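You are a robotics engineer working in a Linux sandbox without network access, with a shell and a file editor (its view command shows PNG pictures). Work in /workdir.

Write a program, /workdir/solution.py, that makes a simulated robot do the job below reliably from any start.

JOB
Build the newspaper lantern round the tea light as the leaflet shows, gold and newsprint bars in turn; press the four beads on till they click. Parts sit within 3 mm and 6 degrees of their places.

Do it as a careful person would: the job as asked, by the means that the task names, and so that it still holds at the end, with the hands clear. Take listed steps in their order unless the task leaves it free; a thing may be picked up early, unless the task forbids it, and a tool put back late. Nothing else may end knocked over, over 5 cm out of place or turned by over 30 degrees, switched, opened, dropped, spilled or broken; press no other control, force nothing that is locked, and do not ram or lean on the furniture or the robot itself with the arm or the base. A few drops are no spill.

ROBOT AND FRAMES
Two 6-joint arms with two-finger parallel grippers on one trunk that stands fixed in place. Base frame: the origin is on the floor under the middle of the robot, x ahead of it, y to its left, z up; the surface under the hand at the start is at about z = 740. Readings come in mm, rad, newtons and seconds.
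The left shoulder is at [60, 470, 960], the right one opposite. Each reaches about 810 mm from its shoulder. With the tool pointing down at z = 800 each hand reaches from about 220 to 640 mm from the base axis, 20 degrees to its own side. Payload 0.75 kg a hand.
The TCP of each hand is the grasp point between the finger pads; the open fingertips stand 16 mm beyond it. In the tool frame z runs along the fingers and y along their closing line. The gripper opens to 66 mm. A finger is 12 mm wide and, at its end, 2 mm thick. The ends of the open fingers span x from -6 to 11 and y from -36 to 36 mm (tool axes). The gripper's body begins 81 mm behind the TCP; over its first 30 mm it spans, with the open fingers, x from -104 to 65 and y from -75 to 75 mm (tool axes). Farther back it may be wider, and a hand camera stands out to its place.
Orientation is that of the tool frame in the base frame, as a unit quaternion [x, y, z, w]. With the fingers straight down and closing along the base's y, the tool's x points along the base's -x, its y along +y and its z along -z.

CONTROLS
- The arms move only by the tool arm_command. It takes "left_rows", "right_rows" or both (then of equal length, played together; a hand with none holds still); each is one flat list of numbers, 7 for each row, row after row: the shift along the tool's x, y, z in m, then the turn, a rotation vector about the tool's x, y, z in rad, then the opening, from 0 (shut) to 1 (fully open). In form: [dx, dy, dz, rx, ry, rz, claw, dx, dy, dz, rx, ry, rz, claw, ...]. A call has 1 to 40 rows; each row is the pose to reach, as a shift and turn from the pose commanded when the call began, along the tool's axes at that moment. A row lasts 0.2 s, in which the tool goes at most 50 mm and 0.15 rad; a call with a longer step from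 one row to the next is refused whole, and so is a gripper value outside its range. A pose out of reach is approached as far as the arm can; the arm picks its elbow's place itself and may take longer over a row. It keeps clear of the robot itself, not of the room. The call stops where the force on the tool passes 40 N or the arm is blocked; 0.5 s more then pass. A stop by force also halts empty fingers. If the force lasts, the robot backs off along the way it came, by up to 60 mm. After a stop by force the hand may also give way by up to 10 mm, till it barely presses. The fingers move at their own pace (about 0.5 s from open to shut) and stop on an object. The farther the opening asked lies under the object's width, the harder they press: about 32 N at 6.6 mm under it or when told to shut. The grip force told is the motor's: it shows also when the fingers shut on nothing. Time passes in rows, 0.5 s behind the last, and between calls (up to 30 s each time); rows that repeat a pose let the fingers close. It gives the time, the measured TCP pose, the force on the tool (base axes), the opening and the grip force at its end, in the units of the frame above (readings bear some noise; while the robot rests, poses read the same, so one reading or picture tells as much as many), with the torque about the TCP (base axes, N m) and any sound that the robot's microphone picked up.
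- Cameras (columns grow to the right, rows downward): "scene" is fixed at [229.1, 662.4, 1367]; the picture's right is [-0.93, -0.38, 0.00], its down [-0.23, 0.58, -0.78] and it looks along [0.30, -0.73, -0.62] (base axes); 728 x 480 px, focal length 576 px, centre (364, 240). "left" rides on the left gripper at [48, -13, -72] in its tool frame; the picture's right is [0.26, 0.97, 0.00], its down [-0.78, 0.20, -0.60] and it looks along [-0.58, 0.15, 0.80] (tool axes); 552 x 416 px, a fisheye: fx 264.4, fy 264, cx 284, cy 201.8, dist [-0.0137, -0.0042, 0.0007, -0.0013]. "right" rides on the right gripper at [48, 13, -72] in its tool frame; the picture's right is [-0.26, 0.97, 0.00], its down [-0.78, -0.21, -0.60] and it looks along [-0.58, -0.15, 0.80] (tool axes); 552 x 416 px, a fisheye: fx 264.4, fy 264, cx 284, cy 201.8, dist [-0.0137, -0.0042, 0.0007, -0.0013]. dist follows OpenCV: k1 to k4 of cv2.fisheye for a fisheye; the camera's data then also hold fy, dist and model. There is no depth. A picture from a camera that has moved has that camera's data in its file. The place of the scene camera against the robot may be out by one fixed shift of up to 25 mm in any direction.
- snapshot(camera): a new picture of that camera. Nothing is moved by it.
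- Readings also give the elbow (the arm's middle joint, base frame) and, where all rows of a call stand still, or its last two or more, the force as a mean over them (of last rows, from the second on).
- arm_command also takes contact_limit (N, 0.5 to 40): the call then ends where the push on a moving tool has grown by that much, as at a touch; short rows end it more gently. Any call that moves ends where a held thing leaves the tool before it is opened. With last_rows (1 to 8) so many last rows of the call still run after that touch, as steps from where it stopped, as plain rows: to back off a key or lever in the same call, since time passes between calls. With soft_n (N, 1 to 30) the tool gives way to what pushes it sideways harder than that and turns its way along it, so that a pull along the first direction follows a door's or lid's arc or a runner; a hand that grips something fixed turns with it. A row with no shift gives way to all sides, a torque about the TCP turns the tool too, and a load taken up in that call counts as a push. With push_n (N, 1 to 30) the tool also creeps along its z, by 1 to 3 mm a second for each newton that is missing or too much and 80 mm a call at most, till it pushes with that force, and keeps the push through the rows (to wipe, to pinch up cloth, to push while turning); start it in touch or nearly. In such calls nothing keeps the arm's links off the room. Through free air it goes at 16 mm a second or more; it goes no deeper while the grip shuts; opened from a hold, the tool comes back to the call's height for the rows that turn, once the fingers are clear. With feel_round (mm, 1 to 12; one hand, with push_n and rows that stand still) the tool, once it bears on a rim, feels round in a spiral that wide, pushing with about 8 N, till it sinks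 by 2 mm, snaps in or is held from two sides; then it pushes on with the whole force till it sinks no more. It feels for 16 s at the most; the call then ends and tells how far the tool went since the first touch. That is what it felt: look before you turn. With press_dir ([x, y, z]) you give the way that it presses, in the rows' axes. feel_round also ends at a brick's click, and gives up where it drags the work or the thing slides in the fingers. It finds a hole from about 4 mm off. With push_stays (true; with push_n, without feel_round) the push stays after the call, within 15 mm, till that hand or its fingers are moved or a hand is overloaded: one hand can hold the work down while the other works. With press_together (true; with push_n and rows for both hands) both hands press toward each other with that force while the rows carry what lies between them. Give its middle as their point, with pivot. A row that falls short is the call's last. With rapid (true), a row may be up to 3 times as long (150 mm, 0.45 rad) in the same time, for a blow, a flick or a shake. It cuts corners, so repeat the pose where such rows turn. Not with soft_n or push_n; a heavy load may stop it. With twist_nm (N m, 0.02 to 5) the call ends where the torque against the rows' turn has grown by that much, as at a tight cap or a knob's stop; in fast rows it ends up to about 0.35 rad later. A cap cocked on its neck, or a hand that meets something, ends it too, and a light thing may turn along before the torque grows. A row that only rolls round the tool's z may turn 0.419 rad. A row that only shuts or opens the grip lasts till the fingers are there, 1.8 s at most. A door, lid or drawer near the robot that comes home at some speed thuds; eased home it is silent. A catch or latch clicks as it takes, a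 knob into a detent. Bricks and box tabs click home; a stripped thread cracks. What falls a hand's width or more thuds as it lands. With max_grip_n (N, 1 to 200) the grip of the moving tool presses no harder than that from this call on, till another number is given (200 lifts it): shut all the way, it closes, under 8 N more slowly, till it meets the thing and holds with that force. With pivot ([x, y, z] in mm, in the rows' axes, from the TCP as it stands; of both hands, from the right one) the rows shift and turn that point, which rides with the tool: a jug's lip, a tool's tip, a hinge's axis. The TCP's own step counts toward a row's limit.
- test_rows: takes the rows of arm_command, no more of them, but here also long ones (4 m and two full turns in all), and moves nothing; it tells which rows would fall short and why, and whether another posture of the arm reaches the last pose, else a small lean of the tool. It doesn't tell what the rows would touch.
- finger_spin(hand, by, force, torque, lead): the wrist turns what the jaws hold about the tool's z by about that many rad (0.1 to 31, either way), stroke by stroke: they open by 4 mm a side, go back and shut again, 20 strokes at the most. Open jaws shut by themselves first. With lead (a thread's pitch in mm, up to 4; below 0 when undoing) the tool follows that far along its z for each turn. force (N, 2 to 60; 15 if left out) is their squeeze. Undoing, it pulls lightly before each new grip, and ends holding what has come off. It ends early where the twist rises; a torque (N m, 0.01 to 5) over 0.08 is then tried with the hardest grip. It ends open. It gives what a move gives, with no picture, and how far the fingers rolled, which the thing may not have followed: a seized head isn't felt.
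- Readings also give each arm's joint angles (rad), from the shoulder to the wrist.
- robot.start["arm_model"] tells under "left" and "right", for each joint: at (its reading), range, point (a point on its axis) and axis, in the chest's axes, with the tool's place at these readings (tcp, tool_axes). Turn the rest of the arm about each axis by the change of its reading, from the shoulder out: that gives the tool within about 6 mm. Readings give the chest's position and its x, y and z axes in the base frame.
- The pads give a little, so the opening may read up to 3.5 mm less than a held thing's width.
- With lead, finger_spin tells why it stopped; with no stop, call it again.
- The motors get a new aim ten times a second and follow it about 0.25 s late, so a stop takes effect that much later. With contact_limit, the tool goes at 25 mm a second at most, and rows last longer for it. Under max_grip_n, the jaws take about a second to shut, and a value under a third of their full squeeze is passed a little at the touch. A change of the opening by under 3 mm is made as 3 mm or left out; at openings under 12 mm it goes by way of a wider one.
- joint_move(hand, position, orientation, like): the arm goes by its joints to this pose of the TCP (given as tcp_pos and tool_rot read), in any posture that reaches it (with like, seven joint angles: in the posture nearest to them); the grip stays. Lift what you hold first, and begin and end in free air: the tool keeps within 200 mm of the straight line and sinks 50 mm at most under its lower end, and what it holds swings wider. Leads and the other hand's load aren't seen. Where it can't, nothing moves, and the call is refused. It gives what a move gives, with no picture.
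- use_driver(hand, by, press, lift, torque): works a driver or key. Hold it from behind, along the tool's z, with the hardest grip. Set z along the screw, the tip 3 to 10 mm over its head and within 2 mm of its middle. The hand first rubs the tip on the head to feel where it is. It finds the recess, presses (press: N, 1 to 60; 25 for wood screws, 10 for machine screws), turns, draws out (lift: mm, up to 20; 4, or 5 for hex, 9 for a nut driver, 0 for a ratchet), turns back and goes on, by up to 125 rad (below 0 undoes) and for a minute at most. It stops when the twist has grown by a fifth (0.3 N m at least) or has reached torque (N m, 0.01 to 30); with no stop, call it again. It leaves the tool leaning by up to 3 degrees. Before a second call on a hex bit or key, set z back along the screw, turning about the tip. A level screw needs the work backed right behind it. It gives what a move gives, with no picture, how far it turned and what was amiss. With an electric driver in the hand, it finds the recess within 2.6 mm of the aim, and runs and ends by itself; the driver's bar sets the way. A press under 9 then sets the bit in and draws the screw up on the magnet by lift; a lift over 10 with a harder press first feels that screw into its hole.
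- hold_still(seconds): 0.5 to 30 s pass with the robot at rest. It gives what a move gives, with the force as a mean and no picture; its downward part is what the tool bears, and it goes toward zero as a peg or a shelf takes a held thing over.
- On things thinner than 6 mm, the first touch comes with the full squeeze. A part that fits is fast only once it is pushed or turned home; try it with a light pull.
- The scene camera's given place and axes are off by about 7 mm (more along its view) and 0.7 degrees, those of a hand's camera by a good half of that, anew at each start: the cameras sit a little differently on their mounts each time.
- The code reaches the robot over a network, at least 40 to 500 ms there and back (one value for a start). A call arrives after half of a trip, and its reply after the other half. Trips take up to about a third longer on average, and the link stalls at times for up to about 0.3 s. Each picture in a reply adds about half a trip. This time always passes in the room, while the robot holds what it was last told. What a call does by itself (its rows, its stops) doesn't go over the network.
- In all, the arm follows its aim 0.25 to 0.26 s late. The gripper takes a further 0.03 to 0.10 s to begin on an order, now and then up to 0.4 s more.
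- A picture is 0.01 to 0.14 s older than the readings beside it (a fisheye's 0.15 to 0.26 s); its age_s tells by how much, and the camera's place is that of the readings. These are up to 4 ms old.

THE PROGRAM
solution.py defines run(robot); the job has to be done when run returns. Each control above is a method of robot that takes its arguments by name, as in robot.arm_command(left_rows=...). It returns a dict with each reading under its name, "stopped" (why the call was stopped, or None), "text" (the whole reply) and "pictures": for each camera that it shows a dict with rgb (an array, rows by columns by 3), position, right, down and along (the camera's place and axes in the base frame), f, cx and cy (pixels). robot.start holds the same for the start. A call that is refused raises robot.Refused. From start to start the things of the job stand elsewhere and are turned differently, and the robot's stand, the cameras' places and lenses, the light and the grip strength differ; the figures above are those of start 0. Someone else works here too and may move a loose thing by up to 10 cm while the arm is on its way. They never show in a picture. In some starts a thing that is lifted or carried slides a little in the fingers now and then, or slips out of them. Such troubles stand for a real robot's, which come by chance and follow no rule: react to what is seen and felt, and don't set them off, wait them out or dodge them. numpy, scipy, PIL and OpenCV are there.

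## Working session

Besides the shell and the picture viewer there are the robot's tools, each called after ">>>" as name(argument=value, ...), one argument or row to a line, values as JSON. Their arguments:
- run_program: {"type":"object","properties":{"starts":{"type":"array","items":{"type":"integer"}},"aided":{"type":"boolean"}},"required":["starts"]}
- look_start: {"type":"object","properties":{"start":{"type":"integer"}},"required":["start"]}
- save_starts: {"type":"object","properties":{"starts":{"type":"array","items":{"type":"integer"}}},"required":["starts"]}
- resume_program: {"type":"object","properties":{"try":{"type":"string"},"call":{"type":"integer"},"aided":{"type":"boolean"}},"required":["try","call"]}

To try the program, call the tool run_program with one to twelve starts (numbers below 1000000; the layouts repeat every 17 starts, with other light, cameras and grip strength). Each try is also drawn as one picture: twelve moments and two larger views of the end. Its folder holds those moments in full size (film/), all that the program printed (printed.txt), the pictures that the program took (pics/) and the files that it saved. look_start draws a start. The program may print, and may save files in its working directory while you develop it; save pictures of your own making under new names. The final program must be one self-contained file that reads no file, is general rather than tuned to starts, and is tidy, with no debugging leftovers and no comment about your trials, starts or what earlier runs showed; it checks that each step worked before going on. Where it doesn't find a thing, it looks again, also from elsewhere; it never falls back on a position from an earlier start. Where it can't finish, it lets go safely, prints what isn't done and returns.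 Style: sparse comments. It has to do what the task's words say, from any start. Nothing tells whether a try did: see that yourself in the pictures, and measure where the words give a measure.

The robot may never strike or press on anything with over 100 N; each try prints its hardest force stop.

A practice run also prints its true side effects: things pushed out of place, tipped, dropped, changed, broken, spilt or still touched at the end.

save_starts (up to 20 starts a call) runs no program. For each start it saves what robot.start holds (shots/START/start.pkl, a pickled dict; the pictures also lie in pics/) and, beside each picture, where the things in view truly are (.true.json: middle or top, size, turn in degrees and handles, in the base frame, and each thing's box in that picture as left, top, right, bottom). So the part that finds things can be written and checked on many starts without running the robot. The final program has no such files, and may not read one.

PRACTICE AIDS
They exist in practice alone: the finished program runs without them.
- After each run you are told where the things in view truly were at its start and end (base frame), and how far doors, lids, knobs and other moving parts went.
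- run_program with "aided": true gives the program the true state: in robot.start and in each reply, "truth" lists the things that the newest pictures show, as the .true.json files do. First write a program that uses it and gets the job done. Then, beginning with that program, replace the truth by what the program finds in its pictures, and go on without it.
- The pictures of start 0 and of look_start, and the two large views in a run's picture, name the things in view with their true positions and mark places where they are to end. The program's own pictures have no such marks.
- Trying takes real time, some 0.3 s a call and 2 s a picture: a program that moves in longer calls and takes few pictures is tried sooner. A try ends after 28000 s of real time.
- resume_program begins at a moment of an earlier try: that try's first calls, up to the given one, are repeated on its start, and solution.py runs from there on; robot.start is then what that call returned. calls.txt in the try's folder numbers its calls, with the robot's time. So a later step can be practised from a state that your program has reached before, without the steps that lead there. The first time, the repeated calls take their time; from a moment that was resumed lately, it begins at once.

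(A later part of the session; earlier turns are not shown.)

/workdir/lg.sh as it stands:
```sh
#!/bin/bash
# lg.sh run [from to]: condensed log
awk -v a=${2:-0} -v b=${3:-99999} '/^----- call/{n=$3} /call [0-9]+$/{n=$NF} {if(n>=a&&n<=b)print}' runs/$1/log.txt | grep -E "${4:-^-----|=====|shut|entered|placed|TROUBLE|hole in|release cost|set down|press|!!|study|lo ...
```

```bash
cd /workdir && ./lg.sh 031_start65 56 112 '.' | grep -v vantage | cut -c1-110 | head -90
```

```text
 [-0.63 -0.41 16.99] TRUE [-1. -1. 18.] yaw 163 tilt 0 call 56
 placed 0.7 -0.92
----- call 56 sim 99 real 149
===== gold bar 0.1 right 0 [ -95.2 -104.8 7. 0. 0. 0. ] [ 0. 0. -5. 0. -0. 0.]
 look right [-0.46 0.22 -3.5 -0.06 -0.51 0.1 ] 0.99 120
 fit gold bar [-0.34 -0.84 -0.02 -0.02 0.01 -0.09] 0.82 105
 [ -95.54 -105.64 6.98] TRUE [ -95. -105. 7.] yaw 0 tilt 0 call 58
 settle [1.22 2.26 2.29]
 settle [0.35 1.42 2.24]
 held up 2.64
 settle [ 0.83 -0.52 2.28]
 settle [ 0.35 -1.26 0.14]
 look right [ 0.15 -0. 0.03 -0.02 -0. -0.02] 0.77 24
 fit gold bar [ 0.6 1.96 0.01 -0.03 -0.01 -0.45] 0.73 116
 [ -94.93 -103.68 9.63] TRUE [ -95. -105. 7.] yaw 0 tilt 0 call 63
 settle [-1.2 -0.07 -0.12]
 look right [ 0.12 0.13 0.27 -0.07 -0.01 -0.02] 0.97 32
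 fit gold bar [ 0.49 0.37 0.05 -0.01 -0.03 0.54] 0.8 137
 [ -94.44 -103.31 9.68] TRUE [ -95. -105. 7.] yaw 0 tilt 0 call 65
 there 1.57 5.34 1
 shut 4.7 [-1.58 0.17 -0.34 0.29 -0.09 -0.67]
 release cost 0.0 True
 look left [ 0.94 6.62 1.97 -1.46 0.15 -0.63] 0.84 180
 look right [-0.08 -1.96 0.85 -0.19 0.09 -0.19] 0.93 232
 fit gold bar [-0.61 0.09 -0.43 0.06 0.93 0.14] 0.58 64
 [-41.05 4.77 110.43] TRUE [-42. 5. 111.] yaw 90 tilt 0 call 71
 fit gold bar [-0.62 0.09 -0.4 0.05 0.97 0.14] 0.57 63
 [-41.04 4.76 110.46] TRUE [-42. 5. 111.] yaw 90 tilt 0 call 71
 fit gold bar [-0.71 0.46 -0.9 0.01 0.11 -0.31] 0.56 68
 [-41.42 4.67 109.97] TRUE [-42. 5. 111.] yaw 90 tilt 0 call 71
 fit gold bar [-0.63 0.1 -0.42 0.07 0.94 0.13] 0.57 63
 [-41.06 4.75 110.44] TRUE [-42. 5. 111.] yaw 90 tilt 0 call 71
 foot [-0.11 -0.03 -0.1 0. 0. -0.03] part [-41.42 4.67 109.97 -0.03 0.6 89.59]
 settle [0.52 0.4 1.16]
 look left [0. 0. 0. 0. 0. 0.] 0.37 65
 look right [-0.27 -0.29 -0.19 -0.03 -0.02 0. ] 0.93 221
 fit gold bar [ 0.28 -0.04 0.48 0.07 -0.51 -0.11] 0.27 52
 [-41.5 1.7 102.76] TRUE [-42. 2. 103.] yaw 90 tilt 1 call 74
 fit gold bar [-0.81 -0.18 0.71 -0.03 -0.2 -0.23] 0.28 45
 [-41.36 0.61 103. ] TRUE [-42. 2. 103.] yaw 90 tilt 1 call 74
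 fit gold bar [ 0.27 -0.04 0.51 0.08 -0.5 -0.12] 0.26 51
 [-41.5 1.7 102.79] TRUE [-42. 2. 103.] yaw 90 tilt 1 call 74
 fit gold bar [ 0.27 -0.05 0.5 0.08 -0.49 -0.12] 0.26 51
 [-41.49 1.7 102.78] TRUE [-42. 2. 103.] yaw 90 tilt 1 call 74
TROUBLE a gold bar is not as it should be in the fingers
----- call 74 sim 136 real 225
 release cost 0.0 True
 look left [ 4.67 -0.65 -1.15 0.92 0.34 -0.07] 0.6 165
 look right [ 0.07 -0.06 0.05 -0.02 0.02 -0.04] 0.95 239
 fit gold bar [-0.23 -0.03 -2.51 0.21 4.23 0.44] 0.45 73
 [-39.04 2.03 116.12] TRUE [-40. 3. 120.] yaw 90 tilt 1 call 80
 fit gold bar [-0.21 -0.03 -2.6 0.25 4.19 0.48] 0.44 73
 [-39.03 2.05 116.03] TRUE [-40. 3. 120.] yaw 90 tilt 1 call 80
 fit gold bar [-0.68 0.15 -4.62 -0.18 -1.53 0.19] 0.56 70
 [-39.2 1.6 114. ] TRUE [-40. 3. 120.] yaw 90 tilt 1 call 80
 fit gold bar [-0.21 0.01 -2.57 0.22 4.28 0.42] 0.43 72
 [-39.08 2.06 116.07] TRUE [-40. 3. 120.] yaw 90 tilt 1 call 80
 foot [-0.04 0.05 -0.06 0. 0.01 -0.07] part [-39.2 1.6 114. 0.98 -2.14 89.65]
 settle [ 0.78 -0.14 0.29]
 look left [0. 0. 0. 0. 0. 0.] 0.29 67
 look right [-0.12 -0.11 0.21 -0.03 0.01 -0.02] 0.91 211
 fit gold bar [ 0.5 -0.16 2.85 0.04 -1.59 -0.2 ] 0.18 31
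 [-41.62 1.62 104.42] TRUE [-42. 2. 107.] yaw 90 tilt 1 call 83
 fit gold bar [ 0.5 -0.16 2.86 0.04 -1.59 -0.2 ] 0.18 30
 [-41.62 1.62 104.43] TRUE [-42. 2. 107.] yaw 90 tilt 1 call 83
 fit gold bar [ 0.5 -0.16 2.86 0.04 -1.59 -0.2 ] 0.18 31
 [-41.63 1.62 104.42] TRUE [-42. 2. 107.] yaw 90 tilt 1 call 83
 fit gold bar [ 0.5 -0.16 2.87 0.04 -1.61 -0.2 ] 0.18 31
 [-41.62 1.62 104.43] TRUE [-42. 2. 107.] yaw 90 tilt 1 call 83
TROUBLE a gold bar is not as it should be in the fingers
----- call 84 sim 159 real 258
 release cost 0.0 True
 set down 1.8 [ -45. -125. 8.28 -0.01 -0.03 -0.53]
 look right [-0.54 0.29 -0.45 0.17 0.13 -0.14] 0.86 160
 settle [ 2.33 -0.94 2.61]
 settle [-0.67 0.42 -1.61]
 lose TRUE [ -46. -127. 7.] yaw -31 tilt 0
TROUBLE a gold bar was set down
 look right [-1. -0.63 -1.22 -0.28 -0.69 0.47] 0.98 194
 look right [ 0.27 0.92 1.07 -0.15 0.31 -0.27] 0.96 129
 find gold bar 1.36 [ -45.7 -127.2 7. -0. 0. 2.6]
 lies gold bar [ -45.7 -127.2 7. ] yaw 149 tilt 0 TRUE [ -46. -127. 7.] yaw -31 tilt 0
 find gold bar 0.73 [-60.2 -70.3 21.55 0.15 -0.27 1.02]
----- call 94 sim 177 real 282
===== gold bar 0.1 right 0 [-136.8 29.7 7. -0. 0. 1.74] [ 0. 0. -5. 0. -0. 0.]
 look right [ 3.27 -1.28 -2.88 0.36 0.01 0.85] 0.96 199
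 fit gold bar [-0.82 -0.31 -0.02 -0.02 0.01 -0.52] 0.94 144
 [-136.35 28.94 6.98] TRUE [-136. 29. 7.] yaw 100 tilt 0 call 98
 settle [0.59 2.48 3.71]
 settle [0.75 0.05 3.61]
```

```bash
cd /workdir && ls && wc -l src/*.py && cat build.py
```

```text
__pycache__
aided.py
an1.py
an2.py
an3.py
an4.py
an5.py
an6.py
beads.pkl
build.py
d1.txt
d2.txt
dev.py
dry.py
e1.py
e2.py
e3.py
e4.py
e5.py
e6.py
ed.py
err.pkl
kin.py
lg.sh
lib.py
mkbeads.py
mont.py
old
pics
runs
shots
show.py
sm.sh
solution.py
src
st.py
start0
sv.py
t1.py
t10.py
t11.py
t12.py
t13.py
t14.py
t15.py
t16.py
t17.py
t18.py
t19.py
t2.py
t20.py
t21.py
t22.py
t23.py
t24.py
t25.py
t26.py
t27.py
t28.py
t29.py
t3.py
t30.pkl
t30.py
t31.py
t32.pkl
t32.py
t33.py
t34.py
t35.pkl
t35.py
t36.py
t37.py
t38.py
t39.py
t4.py
t40.py
t41.py
t42.py
t43.py
t44.py
t45.py
t46.py
t47.py
t48.py
t49.py
t5.py
t50.py
t6.py
t7.py
t8.py
t9.py
tm.py
tm2.py
v
vw.py
x_b2.py
x_back.py
x_bars.py
x_beads.py
x_full.py
x_noise.py
x_part.py
xp.py
   105 src/a_base.py
   144 src/b_solids.py
    37 src/c_models.py
   170 src/d_view.py
   251 src/e_arm.py
    98 src/f_room.py
   122 src/g_kinds.py
   209 src/h_see.py
   212 src/i_cell.py
   120 src/j_find.py
   504 src/k_job.py
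  1972 total
import glob
src=''.join(open(f).read() for f in sorted(glob.glob('/workdir/src/*.py')))
open('/workdir/lib.py','w').write(src)
```

```bash
cd /workdir && cat src/a_base.py src/b_solids.py src/c_models.py src/d_view.py
```

```text
"""Builds the newspaper lantern: tea light, four layers of bars, crown, four beads.

The hand cameras do all the seeing: outlines of solid models are fitted to their pictures, which
tells where the parts are and how far each arm truly is from its readings. Units are mm and rad.
"""
import re
from contextlib import suppress
from functools import partial
from itertools import product
from operator import itemgetter

import cv2
import numpy as np
from scipy.ndimage import gaussian_filter1d
from scipy.optimize import linear_sum_assignment
from scipy.spatial import ConvexHull, cKDTree
from scipy.spatial.distance import cdist
from scipy.spatial.transform import Rotation

TAU = 2 * np.pi
UP = np.array([0.0, 0.0, 1.0])
first = itemgetter(0)
log = print  # DEV


# ---------------------------------------------------------------- rigid motions

def rot(vector):
    return Rotation.from_rotvec(vector).as_matrix()


def rotvec(matrix):
    return Rotation.from_matrix(matrix[:3, :3]).as_rotvec()


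def rx(a):
    c, s = np.cos(a), np.sin(a)
    return np.array([[1, 0, 0], [0, c, -s], [0, s, c]])


def ry(a):
    c, s = np.cos(a), np.sin(a)
    return np.array([[c, 0, s], [0, 1, 0], [-s, 0, c]])


def rz(a):
    c, s = np.cos(a), np.sin(a)
    return np.array([[c, -s, 0], [s, c, 0], [0, 0, 1]])


def pose(turn=None, place=(0, 0, 0)):
    m = np.eye(4)
    if turn is not None:
        m[:3, :3] = turn
    m[:3, 3] = place
    return m


def shift(x=0.0, y=0.0, z=0.0):
    return pose(None, (x, y, z))


def inv(m):
    return pose(m[:3, :3].T, -m[:3, :3].T @ m[:3, 3])


def carry(m, points):
    return np.asarray(points, float) @ m[:3, :3].T + m[:3, 3]


def twist(m):
    return np.r_[m[:3, 3], rotvec(m)]


def untwist(t):
    return pose(rot(t[3:]), t[:3])


def unit(v):
    v = np.asarray(v, float)
    return v / np.maximum(np.linalg.norm(v, axis=-1, keepdims=True), 1e-12)


def swing(a, b):
    """The least turn that takes direction a to direction b."""
    axis = np.cross(a, b)
    if np.linalg.norm(axis) < 1e-9:
        axis = np.cross(a, np.roll(a, 1) + [0.3, 0, 0])
    return rot(unit(axis) * np.arccos(np.clip(np.dot(unit(a), unit(b)), -1, 1)))


def yaw_of(m):
    return np.arctan2(m[1, 0], m[0, 0])


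def roll_of(m):
    return np.arctan2(m[2, 1], m[2, 2])


def tilt_of(m):
    return np.arccos(np.clip(m[2, 2], -1, 1))


def wrap(angle, period=TAU):
    return (angle + period / 2) % period - period / 2


# ---------------------------------------------------------------- solids

class Cylinder:
    def __init__(self, start, end, radius, stuff, rims=True):
        start, end = np.array(start, float), np.array(end, float)
        self.centre, self.axis = (start + end) / 2, unit(end - start)
        self.half, self.radius = np.linalg.norm(end - start) / 2, radius
        self.stuff, self.rims = stuff, rims
        self.bound = np.hypot(self.half, radius)

    def hit(self, origin, rays):
        o = origin - self.centre
        oz, dz = o @ self.axis, rays @ self.axis
        dz = np.where(np.abs(dz) < 1e-9, 1e-9, dz)
        a = np.maximum(1 - dz * dz, 1e-12)
        b = rays @ o - oz * dz
        disc = b * b - a * (o @ o - oz * oz - self.radius ** 2)
        root = np.sqrt(np.maximum(disc, 0))
        t0, t1 = (-self.half - oz) / dz, (self.half - oz) / dz
        near = np.maximum((-b - root) / a, np.minimum(t0, t1))
        far = np.minimum((-b + root) / a, np.maximum(t0, t1))
        return np.where((disc > 0) & (near < far) & (near > 0), near, np.inf)

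    def outline(self, eye, step):
        o = eye - self.centre
        height = o @ self.axis
        flat = o - height * self.axis
        away = np.linalg.norm(flat)
        e1 = unit(flat) if away > 1e-6 else swing(UP, self.axis)[:, 0]
        e2 = np.cross(self.axis, e1)
        cos = min(self.radius / max(away, 1e-6), 1.0)
        points, tangents = [np.zeros((0, 3))], [np.zeros((0, 3))]
        if cos < 1:
            count = max(1, int(2 * self.half * away / (o @ o) / step))
            along = ((np.arange(count) + 0.5) / count * 2 - 1)[:, None] * self.half * self.axis
            for sign in (-1, 1):
                points.append(along + self.radius * (cos * e1 + sign * np.sqrt(1 - cos * cos) * e2))
                tangents.append(np.tile(self.axis, (count, 1)))
        if self.rims:
            count = max(8, int(TAU * self.radius / np.linalg.norm(o) / step))
            angles = (np.arange(count)[:, None] + 0.5) * TAU / count
            for sign in (-1, 1):
                a = angles[(np.cos(angles[:, 0]) > cos) != (sign * height > self.half)]
                points.append(self.radius * (np.cos(a) * e1 + np.sin(a) * e2) + sign * self.half * self.axis)
                tangents.append(np.cos(a) * e2 - np.sin(a) * e1)
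        return np.vstack(points) + self.centre, np.vstack(tangents)


class Ball:
    def __init__(self, centre, radius, stuff):
        self.centre, self.bound, self.stuff = np.array(centre, float), radius, stuff

    def hit(self, origin, rays):
        o = origin - self.centre
        b = rays @ o
        disc = b * b - o @ o + self.bound ** 2
        near = -b - np.sqrt(np.maximum(disc, 0))
        return np.where((disc > 0) & (near > 0), near, np.inf)

    def outline(self, eye, step):
        e1, e2, toward = swing(UP, eye - self.centre).T
        sin = min(self.bound / np.linalg.norm(eye - self.centre), 0.99)
        count = max(12, int(TAU * sin / step))
        a = np.arange(count)[:, None] * TAU / count
        rim = np.sqrt(1 - sin * sin) * (np.cos(a) * e1 + np.sin(a) * e2) + sin * toward
        return self.centre + self.bound * rim, np.cos(a) * e2 - np.sin(a) * e1


class Spot:
    """The dark mouth of a hole."""

    def __init__(self, centre, normal, radius):
        self.centre, self.axes, self.bound, self.stuff = np.array(centre, float), swing(UP, normal), radius, HOLE

    def hit(self, origin, rays):
        o, normal = origin - self.centre, self.axes[:, 2]
        depth = -(o @ normal) / np.minimum(rays @ normal, -1e-9)
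        return np.where((depth > 0) & (np.linalg.norm(o + depth[:, None] * rays, axis=1) < self.bound), depth - 0.1, np.inf)

    def outline(self, eye, step):
        e1, e2, normal = self.axes.T
        a = np.arange(10 if unit(eye - self.centre) @ normal > 0.4 else 0)[:, None] * TAU / 10
        return self.centre + self.bound * (np.cos(a) * e1 + np.sin(a) * e2), np.cos(a) * e2 - np.sin(a) * e1


class Hull:
    def __init__(self, corners, stuff):
        corners = np.array(corners, float)
        hull = ConvexHull(corners)
        self.corners, self.centre, self.stuff, self.planes = corners, corners.mean(0), stuff, hull.equations
        self.bound = np.linalg.norm(corners - self.centre, axis=1).max()
        self.edges = [(i, j, corners[np.delete(face, k)])
                      for i, face in enumerate(hull.simplices)
                      for k, j in enumerate(hull.neighbors[i]) if i < j]

    def hit(self, origin, rays):
        slope = rays @ self.planes[:, :3].T
        slope = np.where(np.abs(slope) < 1e-9, 1e-9, slope)
        t = -(self.planes[:, :3] @ origin + self.planes[:, 3]) / slope
        near, far = np.where(slope < 0, t, -np.inf).max(1), np.where(slope > 0, t, np.inf).min(1)
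        return np.where((near < far) & (near > 0), near, np.inf)

    def outline(self, eye, step):
        front = self.planes[:, :3] @ eye + self.planes[:, 3] > 0
        points, tangents = [np.zeros((0, 3))], [np.zeros((0, 3))]
        for i, j, (a, b) in self.edges:
            if front[i] != front[j]:
                share = np.linspace(0, 1, 33)
                rays = unit(a + share[:, None] * (b - a) - eye)
                swept = np.r_[0, np.cumsum(np.linalg.norm(np.diff(rays, axis=0), axis=1))]
                count = int(swept[-1] / step)
                share = np.interp((np.arange(count) + 0.5) / max(count, 1) * swept[-1], swept, share)
                points.append(a + share[:, None] * (b - a))
                tangents.append(np.tile(unit(b - a), (count, 1)))
        return np.vstack(points), np.vstack(tangents)


def box(xs, ys, zs, stuff):
    return Hull([(x, y, z) for x in xs for y in ys for z in zs], stuff)


def hoop(radius, thickness, z, stuff, count=20):
    a = np.arange(count + 1) * TAU / count
    p = np.c_[radius * np.cos(a), radius * np.sin(a), np.full(count + 1, z)]
    return [Cylinder(p[i], p[i + 1], thickness / 2, stuff, rims=False) for i in range(count)]


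def cast(bodies, origin, rays):
    """Depth, stuff and body index of what each ray meets first. A body is (solids, pose)."""
    depth = np.full(len(rays), np.inf)
    stuff, which = np.full(len(rays), UNKNOWN), np.full(len(rays), -1)
    for index, (solids, place) in enumerate(bodies):
        o, d = carry(inv(place), origin), rays @ place[:3, :3]
        for solid in solids:
            to = solid.centre - o
            near = np.flatnonzero(to @ to - np.maximum(d @ to, 0) ** 2 < solid.bound ** 2)
            if len(near):
                t = solid.hit(o, d[near])
                closer = t < depth[near]
                near = near[closer]
                depth[near], stuff[near], which[near] = t[closer], solid.stuff, index
    return depth, stuff, which


# ---------------------------------------------------------------- the things

BLUE, TABLE, BROWN, DOWEL, GOLD, NEWS, RED, GREEN, WHITE, BLACK, HOLE, UNKNOWN = range(12)
# Looks of each stuff against the blue board: log(R/G), log(B/G), log(G).
LOOKS = np.array([(0, 0, 0), (0.36, -0.44, 0.27), (0.59, -0.5, -0.37), (0.4, -0.48, -0.04),
                  (0.41, -0.52, -0.15), (0.25, -0.23, 0.06), (0.8, -0.04, -0.7), (-0.58, -0.68, -0.2),
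                  (0.23, -0.22, 0.37), (0.28, -0.24, -1.12), (0.38, -0.45, -1.3), (0.33, -0.38, 0.2)])

BOARD_THICK = 12.0
FOOT_HALF, FOOT_TOP = 60.0, 18.0
SPAN, POST_RADIUS, POST_TOP = 42.0, 2.5, 91.0
EYE_RADIUS, BAR_HEIGHT, BEAD_RADIUS = 10.0, 14.0, 9.0
POSTS = np.array([(x, y) for x in (-SPAN, SPAN) for y in (-SPAN, SPAN)])

# The site frame lies on the board's top under the middle of the foot, x along the board's short side.
TABLE_TOP = [box((-400, 500), (-700, 700), (-40, -BOARD_THICK), TABLE)]
BOARD = [box((-160, 120), (-280, 280), (-0.5, 0), BLUE)]
FOOT = ([box((-FOOT_HALF, FOOT_HALF), (-FOOT_HALF, FOOT_HALF), (0, FOOT_TOP), BROWN)]
        + [Cylinder((x, y, FOOT_TOP), (x, y, POST_TOP - POST_RADIUS), POST_RADIUS, DOWEL, rims=False) for x, y in POSTS]
        + [Ball((x, y, POST_TOP - POST_RADIUS), POST_RADIUS, DOWEL) for x, y in POSTS]
        + hoop(23, 4.5, FOOT_TOP + 2, GOLD))
PEGS = [Cylinder((*p, 0), (*p, 10), 3.3, DOWEL) for a in (-64, 64) for b in (-35, 35) for p in ((a, b), (b, a))]


def finger(side, sections):
    return Hull([(x, side * y, z) for z, xs, ys in sections for x in xs for y in ys], BLACK)


FINGER_END = [(16, (-0.4, 9.4), (0, 0.8)), (-30, (-16.4, 19.1), (4.3, 20.1))]
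FINGER_ROOT = [(-30.5, (-17, 18), (4.4, 20)), (-46, (-22, 30), (5, 24)), (-56, (-24, 32), (5, 24)), (-80, (-20, 22), (5, 24))]
FINGERS = {side: [finger(side, FINGER_END), finger(side, FINGER_ROOT)] for side in (-1, 1)}


def finger_bodies(tool, width):
    return [(FINGERS[side], tool @ shift(y=side * width / 2)) for side in (-1, 1)]


# ---------------------------------------------------------------- pictures

GREENNESS = np.float32([-0.45, 1, -0.55])


def blur(image, sigma):
    return cv2.GaussianBlur(np.float32(image), (0, 0), sigma)


class View:
    """A fisheye picture with the camera's pose in the site frame."""

    def __init__(self, picture, camera):
        self.camera = camera
        self.focal = np.array([picture['f'], picture.get('fy', picture['f'])], float)
        self.centre = np.array([picture['cx'], picture['cy']], float)
        self.dist = np.array(picture['dist'], float)
        self.rgb = np.asarray(picture['rgb'], np.float32)
        logs = np.log(blur(self.rgb, 0.6) + 4)
        self.looks = np.dstack([logs[..., 0] - logs[..., 1], logs[..., 2] - logs[..., 1], logs[..., 1]])
        lit = self.looks[::3, ::3][self.looks[::3, ::3, 2] > 4.2]
        blueness = lit[:, 1] - lit[:, 0]
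        self.blue = np.median(lit[blueness > np.percentile(blueness, 97) - 0.12], 0)
        red, blue, level = (self.blue + LOOKS).T
        self.colours = np.exp(level[:, None] + np.c_[red, 0 * red, blue])
        self.level, self.maps = self.looks[..., 2] - self.blue[2], {}
        # Greenness is blind to white highlights; its shade is that of the light which falls on a green thing.
        balanced = np.float32(self.rgb / self.colours[WHITE] * self.colours[WHITE, 1])
        self.green, self.shade = balanced @ GREENNESS, np.log(np.maximum(balanced ** 2.2 @ GREENNESS, 0) + 200) / 2.2
        gripper = np.uint8((self.level < -0.55) & (self.likeness(BLACK, 0.15) > 0.3))
        self.free = 1 - np.float32(cv2.dilate(cv2.morphologyEx(gripper, cv2.MORPH_OPEN, np.ones((15, 15))), np.ones((11, 11))))

    def likeness(self, stuff, tolerance):
        return np.exp(-0.5 * np.sum((self.looks[..., :2] - self.blue[:2] - LOOKS[stuff, :2]) ** 2, -1) / tolerance ** 2)

    def evidence(self, kind):
        """How much each pixel looks like a kind of part. Gold differs from the table's wood by its fine grain."""
        if kind not in self.maps:
            stuffs = {solid.stuff for solid in kind.shape}
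            found = [self.likeness(stuff, tolerance) for stuff, tolerance in
                     ((NEWS, 0.1), (WHITE, 0.1), (GREEN, 0.3), (RED, 0.25)) if stuff in stuffs]
            if kind.shape[0].stuff == GOLD:
                golden = cv2.erode(self.likeness(GOLD, 0.16), np.ones((3, 3))) ** 3 + 1e-4
                mean = blur(self.level * golden, 2.5) / blur(golden, 2.5)
                grain = blur(np.abs(self.level - mean) * golden, 1.5) / blur(golden, 1.5)
                found.append(self.likeness(GOLD, 0.16) * np.clip((grain - 0.015) / 0.04, 0, 1))
            lit = 1 if kind in (BEAD, CROWN) else np.clip((blur(self.level, 1) + 0.95) / 0.4, 0, 1)
            self.maps[kind] = blur(np.max(found, 0) * lit, 1.2)
        return self.maps[kind]

    def pixels(self, rays):
        d = rays @ self.camera[:3, :3]
        r = np.maximum(np.hypot(d[..., 0], d[..., 1]), 1e-9)
        angle = np.arctan2(r, d[..., 2])
        bent = angle * np.polyval(np.r_[self.dist[::-1], 1], np.minimum(angle, 1.4) ** 2)
        return self.centre + self.focal * d[..., :2] * (bent / r)[..., None]

    def project(self, points):
        return self.pixels(np.asarray(points, float) - self.camera[:3, 3])

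    def shows(self, pixels, margin=2):
        size = np.array(self.rgb.shape[1::-1])
        return (np.all((pixels > margin) & (pixels < size - 1 - margin), -1)
                & (np.linalg.norm(pixels - self.centre, axis=-1) < 0.98 * self.focal[0] - margin))

    @staticmethod
    def sample(image, pixels):
        grid = np.ascontiguousarray(pixels, np.float32)
        return cv2.remap(np.float32(image), grid, None, cv2.INTER_LINEAR, borderMode=cv2.BORDER_REPLICATE)


class Edges:
    """The outline points of a body that a view should show, and how well each offset across them fits."""

    CHROMA = np.array([1.0, 1.0, 0.35])
    STEP = 0.5

    def __init__(self, view, solids, place, others, reach, spacing=4.0):
        eye, focal = view.camera[:3, 3], view.focal[0]
        local = carry(inv(place), eye)
        points, outs, inner = [], [], []
        for solid in solids:
            p, tangent = solid.outline(local, spacing / focal)
            out = unit(np.cross(p - local, tangent))
            points.append(p)
            outs.append(out * np.sign(np.sum(out * (p - solid.centre), 1))[:, None])
            inner.append(np.full(len(p), solid.stuff))
        points, outs, inner = carry(place, np.vstack(points)), np.vstack(outs) @ place[:3, :3].T, np.hstack(inner)
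        keep = view.shows(view.project(points), 4)
        points, outs, inner = points[keep], outs[keep], inner[keep]
        far, rays = np.linalg.norm(points - eye, axis=1), unit(points - eye)
        sides = np.cross(rays, outs)
        probes = [(1, 0), (3, 0), (-1.5, 0), (1.5, 2.5), (1.5, -2.5)]
        probes = unit(np.vstack([rays + (a * outs + b * sides) / focal for a, b in probes]))
        depth, stuff, which = (a.reshape(5, -1) for a in cast([(solids, place)] + others, eye, probes))
        outer = stuff[0]
        contrast = (LOOKS[outer] - LOOKS[inner]) * self.CHROMA
        beyond = np.where(inner == HOLE, which == 0, (depth > far - 1) | (stuff == TABLE))
        keep = (np.all(beyond[[0, 1, 3, 4]], 0) & (stuff[1] == outer)
                & (which[2] == 0) & (stuff[2] == inner) & (np.linalg.norm(contrast, axis=1) > 0.13))
        self.points, self.outs, self.inner, self.outer = points[keep], outs[keep], inner[keep], outer[keep]
        self.scale, contrast = focal / far[keep], contrast[keep]
        self.offsets = np.arange(-reach - 4, reach + 4.1, self.STEP)
        self.score = np.zeros((keep.sum(), len(self.offsets)))
        if not keep.any():
            return
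        lines = rays[keep, None] + outs[keep, None] * self.offsets[:, None] / focal
        grids = [view.pixels(lines + k * sides[keep, None] / focal) for k in (-1.3, 0, 1.3)]
        looks = sum(view.sample(view.looks, grid) for grid in grids) / 3 * self.CHROMA
        size = np.linalg.norm(contrast, axis=1)[:, None]
        slope = gaussian_filter1d(np.einsum('nsc,nc->ns', looks, contrast), 2, 1, order=1) / size ** 2
        self.score = np.clip(slope * 7.5, 0, 1.3) * view.shows(grids[1])
        # For the exact place, a mix of the channels that is blind to the shading of the inner stuff.
        inside, outside = view.colours[self.inner], view.colours[self.outer]
        blind = outside - unit(inside) * np.sum(outside * unit(inside), 1)[:, None]
        distinct = np.linalg.norm(blind, axis=1) > 0.07 * np.linalg.norm(outside, axis=1)
        mix = np.where((distinct & (self.inner < BLACK))[:, None], blind, outside - inside)
        profile = np.einsum('nsc,nc->ns', sum(view.sample(view.rgb, grid) for grid in grids), mix)
        self.sharp = np.maximum(gaussian_filter1d(profile, 2, 1, order=1), 0)
        self.trust = np.minimum(size[:, 0] / 0.45, 1) ** 2

    def peaks(self, expected, width):
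        """The best edge near each expected offset, and its strength."""
        rows = np.arange(len(self.score))
        top = np.zeros_like(self.score)
        top[:, 1:-1] = self.score[:, 1:-1] * ((self.score[:, 1:-1] >= self.score[:, :-2])
                                              & (self.score[:, 1:-1] >= self.score[:, 2:]))
        k = np.argmax(np.minimum(top, 0.8) * np.exp(-0.5 * ((self.offsets - expected[:, None]) / (2 * width)) ** 2), 1)
        strength = np.minimum(top[rows, k], 0.8) / 0.8
        near = np.exp(-0.5 * ((np.arange(len(self.offsets)) - k[:, None]) / 4.0) ** 2)
        k = np.clip(np.argmax(self.sharp * near * (self.score > 0.1), 1), 1, len(self.offsets) - 2)
        a, b, c = (self.sharp[rows, k + i] for i in (-1, 0, 1))
        fine = np.clip((a - c) / np.minimum(2 * (a - 2 * b + c), -1e-6), -1, 1)
        return self.offsets[k] + self.STEP * fine, strength


class Fit:
    """A body's pose fitted to views. Its spread holds for shifts and turns of a frame (hinge) fixed in the body."""

    def __init__(self, sights, guess, spread, reaches=(10, 4), prior=None, hinge=np.eye(4)):
        prior = guess if prior is None else prior
        self.spread = np.diag(np.square(spread)) if np.ndim(spread) == 1 else spread
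        stiffness = np.linalg.inv(self.spread)
        self.place, self.cover, self.count = guess, 0.0, 0
        for reach in reaches:
            self.edges = [Edges(view, solids, self.place, others, reach) for view, solids, others in sights]
            edges = [e for e in self.edges if len(e.points)]
            if not edges:
                self.cover, self.count = 0.0, 0
                return
            back = inv(self.place @ hinge)
            points = carry(back, np.vstack([e.points for e in edges]))
            outs = np.vstack([e.outs for e in edges]) @ back[:3, :3].T
            slopes = np.c_[outs, np.cross(points, outs)] * np.hstack([e.scale for e in edges])[:, None]
            trust = np.hstack([e.trust for e in edges])
            cuts = np.cumsum([len(e.points) for e in edges])[:-1]
            pull, move = twist(back @ prior @ hinge), np.zeros(6)
            for width in np.geomspace(reach * 0.6, max(0.7, reach / 8), 7):
                expected = slopes @ move
                found, strength = np.hstack([e.peaks(x, width) for e, x in zip(edges, np.split(expected, cuts))])
                weight = trust * strength ** 2 / (1 + ((found - expected) / width) ** 2) ** 2 / (1 + width ** 2)
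                normal = slopes.T @ (slopes * weight[:, None]) + stiffness
                move = np.linalg.solve(normal, slopes.T @ (weight * found) + stiffness @ pull)
            self.place = self.place @ hinge @ untwist(move) @ inv(hinge)
            self.misses = found - slopes @ move
            self.good = (np.abs(self.misses) < 1.5) & (strength > 0.4)
            self.count, self.spread = int(self.good.sum()), np.linalg.inv(normal)
            self.cover = float(trust @ self.good / trust.sum())
```

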